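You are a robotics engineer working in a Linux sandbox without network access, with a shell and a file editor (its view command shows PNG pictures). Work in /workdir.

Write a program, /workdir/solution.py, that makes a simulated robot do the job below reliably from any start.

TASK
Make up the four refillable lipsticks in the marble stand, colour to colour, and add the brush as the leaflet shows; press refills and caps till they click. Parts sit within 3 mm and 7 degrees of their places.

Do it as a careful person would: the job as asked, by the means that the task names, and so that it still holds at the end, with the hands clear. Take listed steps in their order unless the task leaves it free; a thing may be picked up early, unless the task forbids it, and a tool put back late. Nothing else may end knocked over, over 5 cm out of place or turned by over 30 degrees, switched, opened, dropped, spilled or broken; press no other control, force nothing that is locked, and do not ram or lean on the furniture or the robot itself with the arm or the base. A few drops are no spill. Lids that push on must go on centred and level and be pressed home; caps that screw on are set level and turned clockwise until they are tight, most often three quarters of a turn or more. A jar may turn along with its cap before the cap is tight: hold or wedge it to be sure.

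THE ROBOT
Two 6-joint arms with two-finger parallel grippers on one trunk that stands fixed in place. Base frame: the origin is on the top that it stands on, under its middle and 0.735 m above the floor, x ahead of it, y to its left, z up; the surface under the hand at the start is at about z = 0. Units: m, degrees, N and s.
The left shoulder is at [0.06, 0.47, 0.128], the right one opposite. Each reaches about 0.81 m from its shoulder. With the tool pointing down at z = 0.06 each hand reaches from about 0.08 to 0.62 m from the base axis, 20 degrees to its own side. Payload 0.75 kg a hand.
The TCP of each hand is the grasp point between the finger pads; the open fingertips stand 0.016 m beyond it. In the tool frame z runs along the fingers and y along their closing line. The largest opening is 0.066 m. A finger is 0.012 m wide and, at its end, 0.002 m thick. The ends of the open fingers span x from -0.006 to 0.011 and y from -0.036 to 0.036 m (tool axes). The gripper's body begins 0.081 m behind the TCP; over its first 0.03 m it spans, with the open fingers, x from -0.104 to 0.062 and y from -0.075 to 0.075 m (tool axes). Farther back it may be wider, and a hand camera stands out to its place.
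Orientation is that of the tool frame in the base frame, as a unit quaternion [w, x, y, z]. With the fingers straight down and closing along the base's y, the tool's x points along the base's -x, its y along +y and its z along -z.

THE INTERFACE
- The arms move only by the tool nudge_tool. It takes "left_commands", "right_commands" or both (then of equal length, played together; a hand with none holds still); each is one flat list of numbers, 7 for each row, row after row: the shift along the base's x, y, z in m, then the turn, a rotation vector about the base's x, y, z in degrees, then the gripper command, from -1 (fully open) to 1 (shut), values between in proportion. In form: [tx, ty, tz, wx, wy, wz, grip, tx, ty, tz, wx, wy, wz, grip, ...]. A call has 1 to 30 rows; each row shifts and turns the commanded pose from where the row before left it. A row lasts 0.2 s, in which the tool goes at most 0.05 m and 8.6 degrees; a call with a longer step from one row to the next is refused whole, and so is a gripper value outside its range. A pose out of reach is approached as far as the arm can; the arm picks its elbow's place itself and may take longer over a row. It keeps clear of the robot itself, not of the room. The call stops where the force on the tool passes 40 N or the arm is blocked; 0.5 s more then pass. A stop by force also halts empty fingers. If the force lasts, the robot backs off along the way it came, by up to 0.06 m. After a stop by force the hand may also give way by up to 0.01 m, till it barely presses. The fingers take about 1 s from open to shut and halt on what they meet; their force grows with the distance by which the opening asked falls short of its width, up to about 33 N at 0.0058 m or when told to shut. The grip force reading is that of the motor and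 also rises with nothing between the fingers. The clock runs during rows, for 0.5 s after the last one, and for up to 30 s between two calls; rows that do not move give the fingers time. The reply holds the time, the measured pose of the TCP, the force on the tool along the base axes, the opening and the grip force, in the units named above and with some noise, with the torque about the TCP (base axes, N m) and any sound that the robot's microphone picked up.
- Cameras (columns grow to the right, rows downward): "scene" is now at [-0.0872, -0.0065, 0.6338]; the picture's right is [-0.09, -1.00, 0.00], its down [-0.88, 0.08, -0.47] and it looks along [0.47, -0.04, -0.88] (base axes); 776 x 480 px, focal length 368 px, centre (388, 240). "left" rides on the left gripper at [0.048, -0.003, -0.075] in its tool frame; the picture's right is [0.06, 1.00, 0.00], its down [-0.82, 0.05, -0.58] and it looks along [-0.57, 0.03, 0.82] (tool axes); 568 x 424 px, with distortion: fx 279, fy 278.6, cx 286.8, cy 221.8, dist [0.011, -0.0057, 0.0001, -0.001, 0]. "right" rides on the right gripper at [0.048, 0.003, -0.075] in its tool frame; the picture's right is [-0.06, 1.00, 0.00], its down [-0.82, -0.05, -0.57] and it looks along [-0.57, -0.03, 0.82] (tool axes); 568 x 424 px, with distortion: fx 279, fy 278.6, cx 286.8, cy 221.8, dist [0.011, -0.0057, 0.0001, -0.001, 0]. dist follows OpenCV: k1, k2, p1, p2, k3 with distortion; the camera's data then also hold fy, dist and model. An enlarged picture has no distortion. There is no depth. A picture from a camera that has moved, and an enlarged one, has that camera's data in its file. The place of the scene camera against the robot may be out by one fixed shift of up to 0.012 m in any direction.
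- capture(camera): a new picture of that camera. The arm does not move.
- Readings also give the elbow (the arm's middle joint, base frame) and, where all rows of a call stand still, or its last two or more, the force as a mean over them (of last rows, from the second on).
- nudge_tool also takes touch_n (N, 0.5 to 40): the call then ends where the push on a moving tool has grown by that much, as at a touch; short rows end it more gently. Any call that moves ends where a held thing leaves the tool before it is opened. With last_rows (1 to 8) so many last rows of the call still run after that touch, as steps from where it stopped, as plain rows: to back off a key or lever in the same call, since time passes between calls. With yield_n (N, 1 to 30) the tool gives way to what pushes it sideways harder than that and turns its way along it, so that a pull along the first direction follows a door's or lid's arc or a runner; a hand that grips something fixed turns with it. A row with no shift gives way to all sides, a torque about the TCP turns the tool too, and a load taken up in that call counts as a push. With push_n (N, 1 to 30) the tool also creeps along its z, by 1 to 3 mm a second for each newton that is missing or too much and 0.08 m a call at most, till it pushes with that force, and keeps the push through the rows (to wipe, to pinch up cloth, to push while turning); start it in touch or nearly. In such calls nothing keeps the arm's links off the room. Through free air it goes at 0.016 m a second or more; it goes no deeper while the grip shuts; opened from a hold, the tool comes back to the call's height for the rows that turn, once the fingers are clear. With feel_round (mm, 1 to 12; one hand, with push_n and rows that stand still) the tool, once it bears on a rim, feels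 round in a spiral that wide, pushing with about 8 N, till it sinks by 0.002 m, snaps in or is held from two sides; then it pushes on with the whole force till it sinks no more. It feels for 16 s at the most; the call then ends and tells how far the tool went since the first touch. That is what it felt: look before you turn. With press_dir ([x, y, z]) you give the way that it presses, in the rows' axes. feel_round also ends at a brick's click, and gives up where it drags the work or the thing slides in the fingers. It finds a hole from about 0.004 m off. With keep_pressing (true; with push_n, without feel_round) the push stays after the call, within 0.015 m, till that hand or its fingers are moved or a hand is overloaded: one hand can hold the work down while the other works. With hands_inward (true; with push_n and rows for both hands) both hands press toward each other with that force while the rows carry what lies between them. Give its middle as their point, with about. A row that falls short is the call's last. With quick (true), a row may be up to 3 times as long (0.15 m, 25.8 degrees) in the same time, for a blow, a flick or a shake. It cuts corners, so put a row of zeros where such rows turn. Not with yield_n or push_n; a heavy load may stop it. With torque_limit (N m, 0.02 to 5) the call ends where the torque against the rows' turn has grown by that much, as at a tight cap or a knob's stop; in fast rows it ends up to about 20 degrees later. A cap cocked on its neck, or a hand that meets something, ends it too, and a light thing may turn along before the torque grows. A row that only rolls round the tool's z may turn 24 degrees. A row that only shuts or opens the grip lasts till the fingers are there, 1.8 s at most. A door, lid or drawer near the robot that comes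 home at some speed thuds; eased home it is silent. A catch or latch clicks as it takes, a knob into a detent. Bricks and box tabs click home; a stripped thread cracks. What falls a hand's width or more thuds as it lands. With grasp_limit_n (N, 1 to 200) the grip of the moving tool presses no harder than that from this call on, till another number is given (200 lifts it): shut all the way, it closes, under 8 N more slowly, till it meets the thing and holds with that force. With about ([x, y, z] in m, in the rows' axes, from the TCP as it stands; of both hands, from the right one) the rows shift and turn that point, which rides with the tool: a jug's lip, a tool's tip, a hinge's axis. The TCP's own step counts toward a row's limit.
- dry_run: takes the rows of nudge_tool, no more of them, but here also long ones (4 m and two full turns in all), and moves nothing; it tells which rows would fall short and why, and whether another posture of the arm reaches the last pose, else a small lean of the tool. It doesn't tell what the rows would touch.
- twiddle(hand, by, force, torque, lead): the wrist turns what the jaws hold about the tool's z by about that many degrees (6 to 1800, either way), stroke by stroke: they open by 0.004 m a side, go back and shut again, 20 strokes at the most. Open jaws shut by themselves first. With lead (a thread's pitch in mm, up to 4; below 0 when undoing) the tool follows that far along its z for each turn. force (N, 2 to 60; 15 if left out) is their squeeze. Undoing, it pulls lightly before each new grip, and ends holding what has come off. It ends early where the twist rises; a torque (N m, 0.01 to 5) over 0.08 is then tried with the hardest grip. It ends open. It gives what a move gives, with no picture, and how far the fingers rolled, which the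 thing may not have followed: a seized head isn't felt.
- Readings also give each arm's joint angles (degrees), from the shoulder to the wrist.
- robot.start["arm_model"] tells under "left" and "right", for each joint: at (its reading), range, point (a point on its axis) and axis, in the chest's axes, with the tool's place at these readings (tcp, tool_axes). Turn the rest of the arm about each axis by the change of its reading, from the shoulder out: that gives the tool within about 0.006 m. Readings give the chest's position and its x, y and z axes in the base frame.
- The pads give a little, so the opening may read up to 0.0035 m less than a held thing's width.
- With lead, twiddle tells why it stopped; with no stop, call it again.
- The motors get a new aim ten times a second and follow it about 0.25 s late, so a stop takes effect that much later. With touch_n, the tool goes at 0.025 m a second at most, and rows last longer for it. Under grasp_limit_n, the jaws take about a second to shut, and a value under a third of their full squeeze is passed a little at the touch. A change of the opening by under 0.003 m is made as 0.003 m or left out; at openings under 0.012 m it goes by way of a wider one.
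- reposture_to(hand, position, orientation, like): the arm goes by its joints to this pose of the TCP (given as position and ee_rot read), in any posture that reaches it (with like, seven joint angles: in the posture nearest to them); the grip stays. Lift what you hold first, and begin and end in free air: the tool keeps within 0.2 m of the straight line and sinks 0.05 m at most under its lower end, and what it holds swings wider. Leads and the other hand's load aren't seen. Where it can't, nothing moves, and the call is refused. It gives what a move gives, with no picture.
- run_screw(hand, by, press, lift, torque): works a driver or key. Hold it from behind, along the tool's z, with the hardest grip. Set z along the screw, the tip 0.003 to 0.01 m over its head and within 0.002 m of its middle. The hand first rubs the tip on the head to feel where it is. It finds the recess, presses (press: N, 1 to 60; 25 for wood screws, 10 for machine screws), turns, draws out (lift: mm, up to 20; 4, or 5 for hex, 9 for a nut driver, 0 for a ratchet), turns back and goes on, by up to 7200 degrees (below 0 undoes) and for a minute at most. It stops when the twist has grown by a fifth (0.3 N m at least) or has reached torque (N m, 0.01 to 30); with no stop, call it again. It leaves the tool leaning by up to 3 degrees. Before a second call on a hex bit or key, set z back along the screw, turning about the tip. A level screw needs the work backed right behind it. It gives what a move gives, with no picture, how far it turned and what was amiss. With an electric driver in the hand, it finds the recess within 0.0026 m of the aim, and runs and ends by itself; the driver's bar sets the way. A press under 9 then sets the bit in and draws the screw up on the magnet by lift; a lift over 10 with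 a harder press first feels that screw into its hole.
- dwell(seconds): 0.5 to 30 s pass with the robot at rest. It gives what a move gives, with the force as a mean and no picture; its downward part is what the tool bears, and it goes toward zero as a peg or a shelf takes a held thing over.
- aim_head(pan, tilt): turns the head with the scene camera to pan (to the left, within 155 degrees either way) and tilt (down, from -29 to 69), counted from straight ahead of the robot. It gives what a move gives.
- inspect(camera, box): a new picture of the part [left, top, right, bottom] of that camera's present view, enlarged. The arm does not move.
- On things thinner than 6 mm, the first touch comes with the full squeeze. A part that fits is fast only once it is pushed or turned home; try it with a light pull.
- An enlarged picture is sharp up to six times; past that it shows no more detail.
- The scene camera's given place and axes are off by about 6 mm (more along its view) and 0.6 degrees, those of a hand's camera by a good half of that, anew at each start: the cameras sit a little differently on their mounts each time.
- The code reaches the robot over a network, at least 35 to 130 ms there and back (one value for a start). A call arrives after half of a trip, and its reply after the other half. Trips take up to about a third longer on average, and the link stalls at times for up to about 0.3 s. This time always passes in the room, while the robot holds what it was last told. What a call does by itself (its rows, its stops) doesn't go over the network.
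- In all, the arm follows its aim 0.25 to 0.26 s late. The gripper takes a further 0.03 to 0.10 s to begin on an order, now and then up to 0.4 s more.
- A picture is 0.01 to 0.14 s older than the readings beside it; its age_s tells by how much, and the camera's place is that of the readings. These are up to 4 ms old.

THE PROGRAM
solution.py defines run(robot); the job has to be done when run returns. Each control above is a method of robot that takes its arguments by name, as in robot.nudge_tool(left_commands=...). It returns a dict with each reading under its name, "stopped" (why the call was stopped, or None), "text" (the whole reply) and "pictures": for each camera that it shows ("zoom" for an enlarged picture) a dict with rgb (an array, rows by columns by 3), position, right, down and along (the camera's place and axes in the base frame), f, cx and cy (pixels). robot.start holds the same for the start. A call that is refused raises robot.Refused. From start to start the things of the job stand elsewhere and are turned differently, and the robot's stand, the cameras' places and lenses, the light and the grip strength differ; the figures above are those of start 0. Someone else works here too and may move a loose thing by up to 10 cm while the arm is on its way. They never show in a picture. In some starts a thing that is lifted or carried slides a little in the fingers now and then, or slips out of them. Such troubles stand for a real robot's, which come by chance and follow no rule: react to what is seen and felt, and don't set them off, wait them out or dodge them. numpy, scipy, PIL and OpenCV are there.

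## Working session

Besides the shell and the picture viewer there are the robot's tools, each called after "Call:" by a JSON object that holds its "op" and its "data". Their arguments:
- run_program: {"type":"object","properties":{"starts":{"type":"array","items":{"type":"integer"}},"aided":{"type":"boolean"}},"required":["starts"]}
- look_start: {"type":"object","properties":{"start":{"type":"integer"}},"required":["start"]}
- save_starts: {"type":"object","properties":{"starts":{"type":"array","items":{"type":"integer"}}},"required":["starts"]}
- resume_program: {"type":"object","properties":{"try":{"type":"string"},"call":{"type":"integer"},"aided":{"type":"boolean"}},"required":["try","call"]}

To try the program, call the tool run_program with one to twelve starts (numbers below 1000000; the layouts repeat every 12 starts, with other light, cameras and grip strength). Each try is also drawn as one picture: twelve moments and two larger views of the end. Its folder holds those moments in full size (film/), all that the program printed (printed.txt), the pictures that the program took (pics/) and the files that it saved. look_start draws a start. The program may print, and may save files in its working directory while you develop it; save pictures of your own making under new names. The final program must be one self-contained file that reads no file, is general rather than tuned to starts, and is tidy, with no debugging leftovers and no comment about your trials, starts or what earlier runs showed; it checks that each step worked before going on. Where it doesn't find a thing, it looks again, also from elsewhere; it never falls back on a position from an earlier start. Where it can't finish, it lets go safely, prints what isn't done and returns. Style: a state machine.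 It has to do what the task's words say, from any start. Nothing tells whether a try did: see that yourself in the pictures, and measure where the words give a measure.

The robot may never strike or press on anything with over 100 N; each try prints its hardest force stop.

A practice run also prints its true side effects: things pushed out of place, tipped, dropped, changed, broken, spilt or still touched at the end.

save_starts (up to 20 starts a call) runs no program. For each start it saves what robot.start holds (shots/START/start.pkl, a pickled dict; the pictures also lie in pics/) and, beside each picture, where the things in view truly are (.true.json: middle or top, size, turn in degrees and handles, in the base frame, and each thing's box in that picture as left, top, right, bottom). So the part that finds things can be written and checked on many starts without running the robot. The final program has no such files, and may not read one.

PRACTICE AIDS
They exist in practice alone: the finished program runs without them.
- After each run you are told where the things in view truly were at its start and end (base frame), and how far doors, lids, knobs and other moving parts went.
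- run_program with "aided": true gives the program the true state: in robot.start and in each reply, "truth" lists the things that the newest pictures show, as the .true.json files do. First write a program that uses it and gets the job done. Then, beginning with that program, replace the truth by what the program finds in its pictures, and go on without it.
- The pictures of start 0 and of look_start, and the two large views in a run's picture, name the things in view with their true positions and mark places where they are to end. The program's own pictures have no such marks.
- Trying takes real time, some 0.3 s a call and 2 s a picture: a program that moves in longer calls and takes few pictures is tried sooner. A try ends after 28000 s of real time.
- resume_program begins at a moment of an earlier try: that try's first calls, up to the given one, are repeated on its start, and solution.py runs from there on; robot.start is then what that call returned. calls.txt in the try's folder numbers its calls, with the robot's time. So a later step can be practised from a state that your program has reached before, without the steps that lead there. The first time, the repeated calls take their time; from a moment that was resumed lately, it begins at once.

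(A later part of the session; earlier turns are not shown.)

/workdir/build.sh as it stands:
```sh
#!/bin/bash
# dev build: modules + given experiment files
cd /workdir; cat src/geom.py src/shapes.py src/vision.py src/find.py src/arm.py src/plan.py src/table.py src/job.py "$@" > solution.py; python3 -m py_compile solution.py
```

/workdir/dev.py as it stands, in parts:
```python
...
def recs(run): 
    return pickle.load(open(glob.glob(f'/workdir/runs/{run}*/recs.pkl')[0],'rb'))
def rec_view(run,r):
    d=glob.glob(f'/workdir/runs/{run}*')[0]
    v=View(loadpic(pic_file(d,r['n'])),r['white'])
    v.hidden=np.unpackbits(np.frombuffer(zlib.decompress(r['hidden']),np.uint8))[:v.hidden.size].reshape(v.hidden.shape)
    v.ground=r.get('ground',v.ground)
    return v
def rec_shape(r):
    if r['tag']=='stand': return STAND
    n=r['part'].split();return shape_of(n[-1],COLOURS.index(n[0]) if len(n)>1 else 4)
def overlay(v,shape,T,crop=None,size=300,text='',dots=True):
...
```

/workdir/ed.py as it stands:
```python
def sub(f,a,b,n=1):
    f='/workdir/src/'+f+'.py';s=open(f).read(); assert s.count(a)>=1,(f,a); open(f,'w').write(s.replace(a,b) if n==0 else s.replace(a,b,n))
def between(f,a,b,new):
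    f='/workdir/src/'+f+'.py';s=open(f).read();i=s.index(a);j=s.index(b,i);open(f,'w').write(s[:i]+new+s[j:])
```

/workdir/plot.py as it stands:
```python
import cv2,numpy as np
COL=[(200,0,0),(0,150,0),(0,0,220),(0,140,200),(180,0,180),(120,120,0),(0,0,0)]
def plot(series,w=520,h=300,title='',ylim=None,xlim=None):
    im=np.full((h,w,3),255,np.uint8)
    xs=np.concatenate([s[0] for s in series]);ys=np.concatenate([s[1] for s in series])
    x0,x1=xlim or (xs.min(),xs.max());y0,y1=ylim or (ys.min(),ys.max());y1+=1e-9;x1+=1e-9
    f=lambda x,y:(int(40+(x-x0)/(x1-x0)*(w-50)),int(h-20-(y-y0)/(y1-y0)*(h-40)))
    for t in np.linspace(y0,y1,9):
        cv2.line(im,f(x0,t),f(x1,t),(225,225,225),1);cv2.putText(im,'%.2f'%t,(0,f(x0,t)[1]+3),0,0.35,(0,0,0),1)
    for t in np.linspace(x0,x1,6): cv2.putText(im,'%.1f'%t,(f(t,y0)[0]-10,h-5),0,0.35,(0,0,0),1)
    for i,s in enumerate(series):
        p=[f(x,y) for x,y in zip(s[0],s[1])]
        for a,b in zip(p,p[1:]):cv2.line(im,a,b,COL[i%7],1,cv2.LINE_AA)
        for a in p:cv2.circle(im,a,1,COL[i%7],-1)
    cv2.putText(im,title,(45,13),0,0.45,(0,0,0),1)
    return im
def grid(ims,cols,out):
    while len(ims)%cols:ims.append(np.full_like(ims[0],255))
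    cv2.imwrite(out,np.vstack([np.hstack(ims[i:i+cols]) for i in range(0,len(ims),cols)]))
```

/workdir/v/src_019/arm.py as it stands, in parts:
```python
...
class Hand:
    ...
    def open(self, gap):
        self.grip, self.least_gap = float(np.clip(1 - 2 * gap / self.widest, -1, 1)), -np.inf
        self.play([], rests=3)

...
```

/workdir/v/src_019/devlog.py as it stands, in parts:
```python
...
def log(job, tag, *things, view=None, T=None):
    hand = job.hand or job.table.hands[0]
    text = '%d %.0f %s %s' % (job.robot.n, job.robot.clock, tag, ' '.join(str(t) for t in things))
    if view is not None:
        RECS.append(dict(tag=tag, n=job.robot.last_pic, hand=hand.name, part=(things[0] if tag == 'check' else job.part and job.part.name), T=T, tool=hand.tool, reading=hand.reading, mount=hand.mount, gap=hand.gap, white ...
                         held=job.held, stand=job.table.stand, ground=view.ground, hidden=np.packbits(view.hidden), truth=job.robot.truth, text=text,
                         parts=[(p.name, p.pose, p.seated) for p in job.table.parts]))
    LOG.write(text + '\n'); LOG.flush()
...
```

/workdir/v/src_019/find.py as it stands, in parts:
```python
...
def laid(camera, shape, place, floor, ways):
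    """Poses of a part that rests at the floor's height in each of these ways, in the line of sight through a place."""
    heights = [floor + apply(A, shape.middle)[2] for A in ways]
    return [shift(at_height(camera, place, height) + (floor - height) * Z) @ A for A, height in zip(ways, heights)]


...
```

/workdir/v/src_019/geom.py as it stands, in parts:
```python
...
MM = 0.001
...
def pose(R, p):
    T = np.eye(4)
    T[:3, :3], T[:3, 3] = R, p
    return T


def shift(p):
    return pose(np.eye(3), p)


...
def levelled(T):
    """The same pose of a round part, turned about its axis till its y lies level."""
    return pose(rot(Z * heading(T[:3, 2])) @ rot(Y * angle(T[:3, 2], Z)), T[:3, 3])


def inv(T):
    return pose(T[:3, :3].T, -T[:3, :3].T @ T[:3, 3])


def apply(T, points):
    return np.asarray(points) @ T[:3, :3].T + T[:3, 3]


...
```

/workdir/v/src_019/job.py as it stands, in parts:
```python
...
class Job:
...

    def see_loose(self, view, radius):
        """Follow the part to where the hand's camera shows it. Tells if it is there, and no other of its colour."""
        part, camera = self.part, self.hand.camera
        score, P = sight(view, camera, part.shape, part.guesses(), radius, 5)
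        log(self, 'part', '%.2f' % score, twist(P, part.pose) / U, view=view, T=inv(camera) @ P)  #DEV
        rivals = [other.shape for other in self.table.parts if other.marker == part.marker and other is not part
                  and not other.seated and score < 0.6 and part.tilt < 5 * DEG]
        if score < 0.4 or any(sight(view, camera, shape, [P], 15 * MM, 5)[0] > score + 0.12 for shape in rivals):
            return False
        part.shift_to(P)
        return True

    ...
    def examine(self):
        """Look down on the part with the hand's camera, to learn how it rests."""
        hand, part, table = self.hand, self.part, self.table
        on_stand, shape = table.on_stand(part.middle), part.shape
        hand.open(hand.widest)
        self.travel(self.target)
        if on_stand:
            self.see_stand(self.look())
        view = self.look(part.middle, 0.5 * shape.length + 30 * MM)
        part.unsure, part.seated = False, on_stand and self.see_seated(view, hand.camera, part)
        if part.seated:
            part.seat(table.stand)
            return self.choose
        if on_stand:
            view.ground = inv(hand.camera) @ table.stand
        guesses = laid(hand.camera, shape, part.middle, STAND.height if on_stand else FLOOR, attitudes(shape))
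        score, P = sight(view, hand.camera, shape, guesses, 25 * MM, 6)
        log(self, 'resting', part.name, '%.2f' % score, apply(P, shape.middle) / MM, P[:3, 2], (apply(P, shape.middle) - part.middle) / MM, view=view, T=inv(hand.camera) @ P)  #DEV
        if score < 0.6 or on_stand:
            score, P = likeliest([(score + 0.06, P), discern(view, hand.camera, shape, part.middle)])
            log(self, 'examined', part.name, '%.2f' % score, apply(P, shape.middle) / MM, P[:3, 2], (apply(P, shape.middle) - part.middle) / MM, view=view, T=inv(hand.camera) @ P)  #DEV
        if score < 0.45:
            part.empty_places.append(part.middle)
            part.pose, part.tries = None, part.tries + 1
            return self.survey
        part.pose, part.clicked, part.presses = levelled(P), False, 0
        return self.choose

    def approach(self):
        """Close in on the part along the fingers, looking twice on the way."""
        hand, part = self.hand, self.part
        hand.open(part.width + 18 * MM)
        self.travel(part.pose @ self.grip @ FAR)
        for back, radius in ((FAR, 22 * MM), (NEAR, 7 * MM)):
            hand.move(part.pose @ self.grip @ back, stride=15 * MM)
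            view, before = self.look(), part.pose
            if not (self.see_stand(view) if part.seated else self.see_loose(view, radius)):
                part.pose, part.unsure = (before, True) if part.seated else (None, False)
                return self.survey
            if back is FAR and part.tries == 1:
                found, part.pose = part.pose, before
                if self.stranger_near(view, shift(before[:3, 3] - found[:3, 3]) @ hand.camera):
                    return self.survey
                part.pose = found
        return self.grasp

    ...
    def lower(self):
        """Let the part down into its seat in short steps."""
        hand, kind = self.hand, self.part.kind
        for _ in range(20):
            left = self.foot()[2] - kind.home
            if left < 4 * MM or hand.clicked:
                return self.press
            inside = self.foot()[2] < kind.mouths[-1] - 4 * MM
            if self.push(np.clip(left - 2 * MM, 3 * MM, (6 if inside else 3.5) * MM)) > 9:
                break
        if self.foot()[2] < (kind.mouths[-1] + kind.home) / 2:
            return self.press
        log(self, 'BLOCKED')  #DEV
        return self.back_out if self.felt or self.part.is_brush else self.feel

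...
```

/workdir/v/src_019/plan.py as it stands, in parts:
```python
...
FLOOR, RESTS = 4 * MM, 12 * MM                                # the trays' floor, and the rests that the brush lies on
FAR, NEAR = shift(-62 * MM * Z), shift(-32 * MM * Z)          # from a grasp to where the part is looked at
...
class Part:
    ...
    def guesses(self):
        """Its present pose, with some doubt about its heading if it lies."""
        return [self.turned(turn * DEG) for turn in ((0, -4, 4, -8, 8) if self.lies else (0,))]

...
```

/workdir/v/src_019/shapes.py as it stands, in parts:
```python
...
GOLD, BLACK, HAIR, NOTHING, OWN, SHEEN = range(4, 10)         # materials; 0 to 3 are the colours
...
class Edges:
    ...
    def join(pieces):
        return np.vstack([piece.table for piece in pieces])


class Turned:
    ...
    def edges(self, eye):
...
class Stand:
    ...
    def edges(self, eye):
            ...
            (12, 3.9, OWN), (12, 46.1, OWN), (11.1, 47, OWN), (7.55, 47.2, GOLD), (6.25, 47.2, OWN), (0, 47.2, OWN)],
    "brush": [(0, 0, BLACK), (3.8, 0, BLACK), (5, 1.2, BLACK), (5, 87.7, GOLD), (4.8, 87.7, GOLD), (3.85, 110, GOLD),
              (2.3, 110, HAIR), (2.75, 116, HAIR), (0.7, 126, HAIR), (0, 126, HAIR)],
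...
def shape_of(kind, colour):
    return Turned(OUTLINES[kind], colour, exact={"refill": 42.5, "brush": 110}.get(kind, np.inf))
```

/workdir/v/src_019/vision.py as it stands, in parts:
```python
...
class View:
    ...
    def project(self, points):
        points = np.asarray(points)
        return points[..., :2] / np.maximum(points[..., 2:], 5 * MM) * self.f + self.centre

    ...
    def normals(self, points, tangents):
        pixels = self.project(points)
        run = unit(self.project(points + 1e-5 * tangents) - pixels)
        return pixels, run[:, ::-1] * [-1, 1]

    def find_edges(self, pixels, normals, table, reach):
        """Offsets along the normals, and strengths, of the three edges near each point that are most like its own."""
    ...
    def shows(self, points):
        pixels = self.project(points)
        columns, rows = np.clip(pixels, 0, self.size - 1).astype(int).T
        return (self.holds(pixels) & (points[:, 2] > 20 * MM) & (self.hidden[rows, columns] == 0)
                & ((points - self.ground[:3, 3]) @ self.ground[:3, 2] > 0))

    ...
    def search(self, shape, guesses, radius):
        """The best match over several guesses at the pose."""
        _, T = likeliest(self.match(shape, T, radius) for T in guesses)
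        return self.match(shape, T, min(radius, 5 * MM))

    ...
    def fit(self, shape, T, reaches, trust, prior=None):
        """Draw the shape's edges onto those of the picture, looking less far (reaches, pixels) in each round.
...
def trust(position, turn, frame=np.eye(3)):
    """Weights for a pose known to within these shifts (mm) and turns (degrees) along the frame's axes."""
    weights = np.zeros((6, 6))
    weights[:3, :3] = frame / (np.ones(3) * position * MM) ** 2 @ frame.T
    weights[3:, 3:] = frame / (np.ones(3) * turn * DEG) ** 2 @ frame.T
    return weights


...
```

```bash
cd /workdir; export OMP_NUM_THREADS=1; cat > pz.py <<'E'
from dev import *
# estimated foot heights of standing parts, far and near looks
rows={}
for d in sorted(glob.glob(f'/workdir/runs/{sys.argv[1]}*')):
    run=d.split('/')[-1]
    R=recs(run); out=[]
    for r in R:
        if r['tag']=='part':
            cam=r['tool']@inv(r['mount']); sh=rec_shape(r)
            P=cam@r['T']; m=apply(P,sh.middle)
            z=m[2]-(17*MM if r['part']=='brush' else FLOOR+sh.length/2)
            out.append('%s%s %.1f'%(r['part'].split()[-1][:3],r['hand'][0],z/MM))
    print(run,' '.join(out[1::2]))
E
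python3 pz.py 019_; for r in 019_start1 019_start2 019_start4; do grep -A28 "plan brush" runs/$r/log.txt | grep -vE "travel|stand|off " | head -16 | cut -c1-120; done
```

```text
019_start1 casl -1.4 casl -2.8 casl -2.1 casl -1.9 refr -1.7 refr -0.0 refr -0.8 refr -1.7 capl -1.2 capl -1.0 capl -0.8 capl -0.7 brur -2.9
019_start2 casl -0.2 casl -3.0 casl -1.3 casl -1.9 refr 0.3 refr -5.1 refr 0.4 refr 0.3 capl -1.0 capl 1.0 capl -0.4 capl -0.0 brur -3.1
019_start4 casl -0.7 casl -1.6 casl -1.0 casl -0.5 refr -0.7 refr 0.6 refr 0.9 refr -0.4 capl -0.9 capl -0.5 capl -1.6 capl -0.6 brur -2.5
019_start5 casl -0.6 casl -2.3 casl -1.9 casl -1.9 refr -0.0 refr 1.0 refr -0.3 refr -0.4 capl -1.4 capl -1.3 capl -1.5 capl -0.0 capl -0.4 brur -6.2
019_start6 casl -1.8 casl -2.9 casl -2.4 casl -2.3 refr 0.7 refr 0.1 refr 1.0 refr -0.4 capl -1.3 capl -0.9 capl -1.3 capl -1.1 brur -0.6
019_start7 casl -0.0 casl -2.3 casl -0.8 casl -1.1 refr 1.3 refr 0.5 refr 1.3 refr -0.5 capl -0.2 capl 1.4 capl 0.3 capl -0.3 brur -1.8
019_start8 casl -0.3 casl -1.5 casl -1.7 casl -1.5 casl -2.1 refr -1.9 refr 0.5 refr 0.5 refr -2.2 capl 0.1 capl -0.2 capl -0.1 capl -0.5 brur -5.6
019_start9 casl -1.5 casl -2.3 casl -2.8 casl -3.8 refr -0.1 refr -2.1 refr 0.2 refr -1.1 capl -1.2 capl 0.7 capl -0.4 capl -0.6 brur -4.8
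441 638 plan brush cost 2.36 right lean 55
443 647 approach 
447 654 part 0.72 [-2.4 3.3 -5.7 -1.3 0.1 -0.0]
449 657 part 0.74 [0.4 -2.5 -0.9 -2.2 0.1 -0.0]
449 657 grasp 
451 660 at [0.1 -0.6 0.5 0.3 -0.1 -0.0]
452 662 shut 8.5 32.8
452 662 carry 
455 665 held 0.88 [0.3 -0.2 -2.4 0.1 -0.5 0.1]
455 665 use cost 0.11 True
457 674 over [105.2 -13.1 132.2 -58.1 57.4 -77.8]
457 674 align 
458 674 same 0.75 0.76 [-2.9 -0.2 3.4 0.2 -1.2 0.2]
458 674 held 0.75 [0.0 0.0 -0.0 0.0 -0.0 0.0]
458 674 foot [5.2 -1.5 84.9] [2.9 0.6 87.5] tilt 0.8
462 681 same 0.60 0.79 [2.5 -0.1 2.1 0.0 2.3 0.0]
460 652 plan brush cost 2.69 right lean 55
462 661 approach 
466 668 part 0.77 [-2.3 4.5 -4.3 -0.6 -0.0 0.5]
468 671 part 0.78 [0.4 -0.9 -1.0 -1.4 -0.0 -0.1]
468 671 grasp 
470 674 at [0.5 0.1 1.2 0.1 0.0 -0.2]
471 676 shut 8.5 30.6
471 676 carry 
474 679 held 0.80 [-1.3 -0.2 -4.4 -0.0 -1.2 -0.0]
474 679 use cost 0.19 True
477 689 over [101.2 -17.2 136.8 -66.9 44.4 -82.7]
477 689 align 
478 689 same 0.83 0.89 [-0.1 0.3 0.1 -0.1 -0.1 -0.1]
478 689 held 0.83 [-0.0 -0.0 0.0 0.0 0.0 -0.0]
478 689 foot [0.1 -1.1 83.4] [-1.2 -1.6 83.6] tilt 1.3
481 693 same 0.66 0.81 [1.1 -0.5 3.9 0.2 2.0 0.3]
474 693 plan brush cost 2.62 right lean 55
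476 700 approach 
480 707 part 0.78 [4.8 4.6 -4.4 -2.3 0.1 0.3]
482 710 part 0.77 [0.3 3.1 -2.8 -1.1 0.1 -0.3]
482 710 grasp 
484 713 at [1.9 2.6 3.1 0.6 -0.0 -0.1]
485 715 shut 8.5 33.6
485 715 carry 
488 718 held 0.81 [-3.7 0.6 -3.0 -0.4 0.6 -0.6]
488 718 use cost 0.11 True
490 729 over [105.4 -16.8 135.7 -67.5 49.0 -80.7]
490 729 align 
491 729 same 0.85 0.89 [-0.1 -0.1 0.0 0.1 -0.1 0.1]
491 729 held 0.85 [-0.0 -0.0 0.0 0.0 -0.0 -0.0]
491 729 foot [2.2 -1.7 83.6] [1.7 -2.3 83.9] tilt 1.7
493 732 same 0.66 0.83 [-1.5 0.1 -1.7 0.0 -1.5 0.0]
```

```bash
cd /workdir; export OMP_NUM_THREADS=1; cat > bp2.py <<'E'
from dev import *
data=[]
for d in sorted(glob.glob('/workdir/runs/019_*')):
    run=d.split('/')[-1]
    for r in recs(run):
        if r['tag']=='part' and r['part']=='brush': data.append((run,r,rec_view(run,r)))
sh=shape_of('brush',4)
rows=[]
ims=[]
for run,r,v in data:
    cam=r['tool']@inv(r['mount']); P=cam@r['T']
    P=laid(cam,sh,apply(P,sh.middle),12*MM,[pose(P[:3,:3],5*MM*Z-P[:3,:3]@sh.middle)])[0]
    back=inv(cam)
    T,share=v.fit(sh,back@P,(5,4,3),trust([10,10,0.2],[0.3,0.3,10],back[:3,:3]))
    eye=inv(T)[:3,3]; t=sh.edges(eye); p=apply(T,t[:,:3]); use=v.shows(p); t=t[use]; p=p[use]
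    px,nr=v.normals(p,t[:,3:6]@T[:3,:3].T)
    off,st=v.find_edges(px,nr,t,3)
    flank=np.abs(t[:,5])>0.9
    out=np.sign((nr*(px-v.project(apply(T,t[:,:3]*[0,0,1])))).sum(1))
    e=off[:,0]*out*p[:,2]/v.f/MM
    side=np.sign(np.cross(t[:,:3],eye)[:,2])
    row=[]
    for a,b in((2,20),(20,45),(45,70),(70,87),(88,95),(95,103),(103,110)):
        m=flank&(t[:,2]>a*MM)&(t[:,2]<b*MM)&(st[:,0]>2)
        vals=[np.median(e[m&(side==s)]) if (m&(side==s)).any() else np.nan for s in(1,-1)]
        row.append(np.mean(vals))
    rows.append(row); print(run,r['n'],np.array(row),'%.2f'%share)
    if len(ims)<6 and r['n']%2==0: ims.append(overlay(v,sh,T,None,760,run))
print(np.nanmedian(rows,0))
grid(ims[:4],2,'v/m.png')
E
python3 bp2.py
```

```text
019_start1 447 [-0.46 -1.03 -0.51 -0.6   0.23 -0.33 -0.32] 0.73
019_start1 449 [-0.52 -1.09 -0.49 -0.54  0.17 -0.29 -0.28] 0.68
019_start2 466 [-0.17 -1.09 -0.26 -0.42  0.09 -0.4  -0.36] 0.73
019_start2 468 [-0.26 -0.92 -0.23 -0.37  0.05 -0.03 -0.24] 0.76
019_start4 480 [-0.22 -1.11 -0.3  -0.39  0.29 -0.24 -0.69] 0.79
019_start4 482 [-0.42 -1.02 -0.26 -0.3   0.31 -0.13 -0.23] 0.72
019_start5 512 [-0.99 -1.33 -0.62 -0.54  0.3  -0.25 -0.25] 0.60
019_start5 514 [-0.72 -1.12 -0.54 -0.51  0.12 -0.3  -0.38] 0.63
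019_start6 463 [-0.18 -1.03 -0.2  -0.32  0.37 -0.19 -0.65] 0.78
019_start6 465 [-0.24 -0.84 -0.13 -0.25  0.32 -0.08 -0.2 ] 0.78
019_start7 432 [-0.25 -1.04 -0.18 -0.26  0.26 -0.12 -0.34] 0.84
019_start7 434 [-0.27 -0.85 -0.14 -0.24  0.19 -0.17 -0.3 ] 0.78
019_start8 480 [-0.27 -1.11 -0.41 -0.43  0.17 -0.29 -0.2 ] 0.73
019_start8 482 [-0.44 -0.97 -0.38 -0.4   0.14 -0.25 -0.17] 0.70
019_start9 472 [-0.48 -1.22 -0.42 -0.49  0.19 -0.35 -0.31] 0.64
019_start9 474 [-0.58 -1.15 -0.4  -0.46  0.12 -0.32 -0.41] 0.65
[-0.35 -1.06 -0.34 -0.41  0.19 -0.25 -0.3 ]
```

View /workdir/v/m.png

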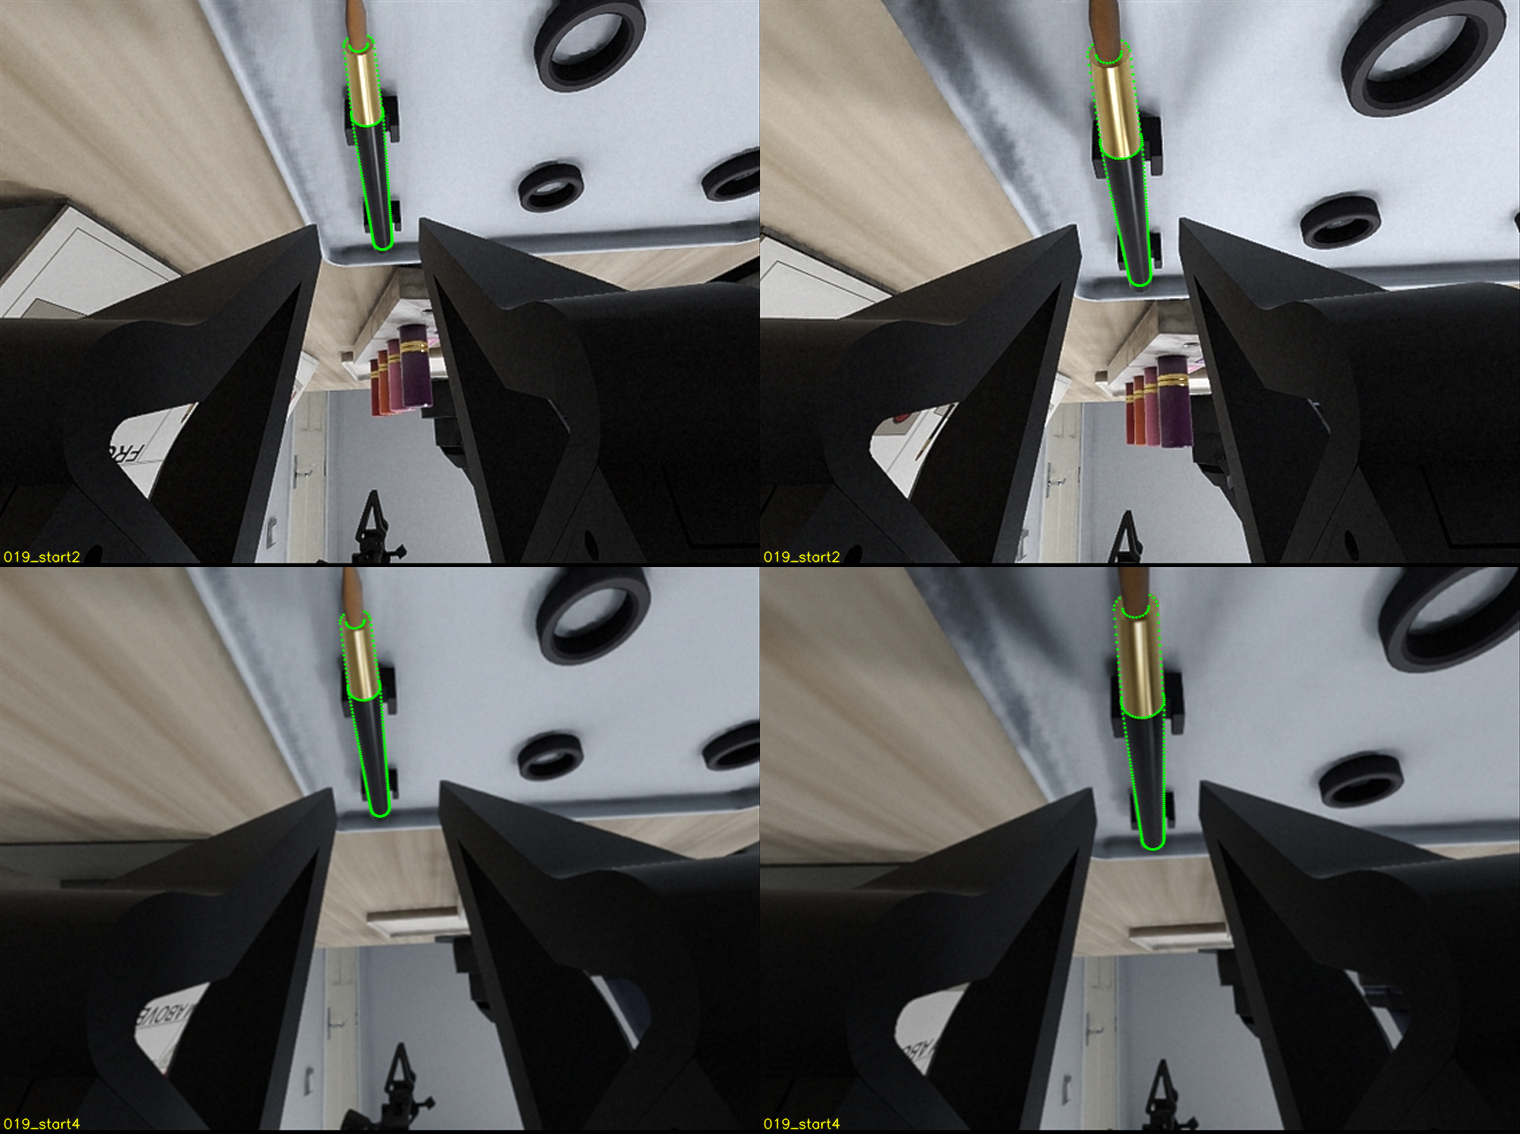

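```bash
cd /workdir; export OMP_NUM_THREADS=1; python3 - <<'E'
import glob,re,collections
rows=collections.defaultdict(list)
for d in sorted(glob.glob('/workdir/runs/019_*')):
    state=None;part=None;cur=[]
    for l in open(d+'/log.txt'):
        w=l.split()
        if len(w)<3: continue
        if w[2]=='plan': part=w[w.index('cost')-1]
        if len(w)==3 and w[2] in('lower','press','aim','feel','back_out','release'):
            if state=='lower' and cur: rows[part].append((max(c[0] for c in cur),max(c[1] for c in cur),cur[-1][2],w[2]))
            state=w[2];cur=[]
        if w[2]=='push' and state=='lower':
            m=re.search(r'\[(.*?)\] \[.*?\] (\S+) lag (\S+)',l); cur.append((float(m[3]),float(m[2]),float(m[1].split()[2])))
for k,v in rows.items():
    print(k,' '.join('%.0f/%.0f%s'%(a,b,'' if e=='press' else '@%.0f!'%z) for a,b,z,e in v))
E
grep -h " part 0\.[0-5]" runs/019_*/log.txt | cut -c1-70
```

```text
case 7/5 1/1 2/2 2/1 2/3 5/3 4/5 2/1 3/4 2/1 6/9@-5! 1/1 1/1 2/2 1/0 1/2 1/4 2/4 5/4 2/2 4/3 11/5 2/2 0/2 5/2 6/3 2/2 2/4 7/5 1/2 2/3 2/2
refill 1/2 2/4 4/11@16! 0/1 5/2 1/3 4/3 2/3 1/4 1/4 1/2 1/2 5/1 1/2 3/2 1/1 2/3 7/3 2/4 1/3 2/4 3/2 0/2 1/2 2/5 2/3 1/3 1/1 4/1 6/3 1/4 2/1
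cap 5/3 2/2 2/2 1/2 2/2 4/4 3/3 2/2 3/4 3/5 6/6 1/2 26/10@43! 11/10@42! 3/2 1/2 1/1 2/5 5/5 2/4 1/1 3/5 4/4 4/6 4/4 4/4 3/5 4/2 2/1 6/10@42! 3/4 10/9 1/2
brush 1/2 1/1 4/8 2/3 11/15@-1! 1/1 8/12@-0! 1/1 4/5 1/2
309 467 part 0.00 [-0.8 -24.4 4.3 -0.0 -0.0 -0.0]
21 55 part 0.58 [-0.4 -0.0 0.3 0.2 0.1 0.4]
47 97 part 0.00 [-23.1 -4.3 1.1 0.0 0.0 0.0]
317 496 part 0.37 [-0.2 0.3 0.6 0.9 0.4 0.7]
333 524 part 0.45 [-0.0 0.4 0.4 0.6 -0.4 0.0]
21 50 part 0.55 [0.2 0.2 0.1 0.4 0.3 0.5]
61 106 part 0.00 [-5.1 8.9 -0.5 0.0 0.0 0.0]
21 57 part 0.59 [-0.3 -0.8 -0.3 0.0 -0.2 -0.1]
```

```bash
cd /workdir; export OMP_NUM_THREADS=1; python3 - <<'E'
from ed import *
sub('job','''    def see_loose(self, view, radius):
        """Follow the part to where the hand's camera shows it. Tells if it is there, and no other of its colour."""''','''    def see_loose(self, view, radius, least):
        """Follow the part to where the hand's camera shows it. Tells if it is there, and no other of its colour."""''')
sub('job','part.guesses(), radius, 5)','part.guesses(), radius, 1.5 if part.lies else 5)')
sub('job','if score < 0.4 or any(','if score < least or any(')
sub('job','for back, radius in ((FAR, 22 * MM), (NEAR, 7 * MM)):','for back, radius, least in ((FAR, 22 * MM, 0.4), (NEAR, 7 * MM, 0.3)):')
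sub('job','self.see_loose(view, radius))','self.see_loose(view, radius, least))')
sub('job','''(6 if inside else 3.5) * MM)) > 9:''','''(6 if inside else 3.5) * MM)) > 9 or hand.lag > 12 * MM:''')
sub('job','''        part.pose, part.clicked, part.presses = levelled(P), False, 0
''','''        sunk = min(apply(P, shape.hull)[:, 2].min(), 0)
        part.pose, part.clicked, part.presses = shift(-sunk * Z) @ levelled(P), False, 0
''')
sub('shapes','(3.85, 110, GOLD)','(3.65, 110, GOLD)')
E
./build.sh src/devlog.py
```

```text
(no output)
```

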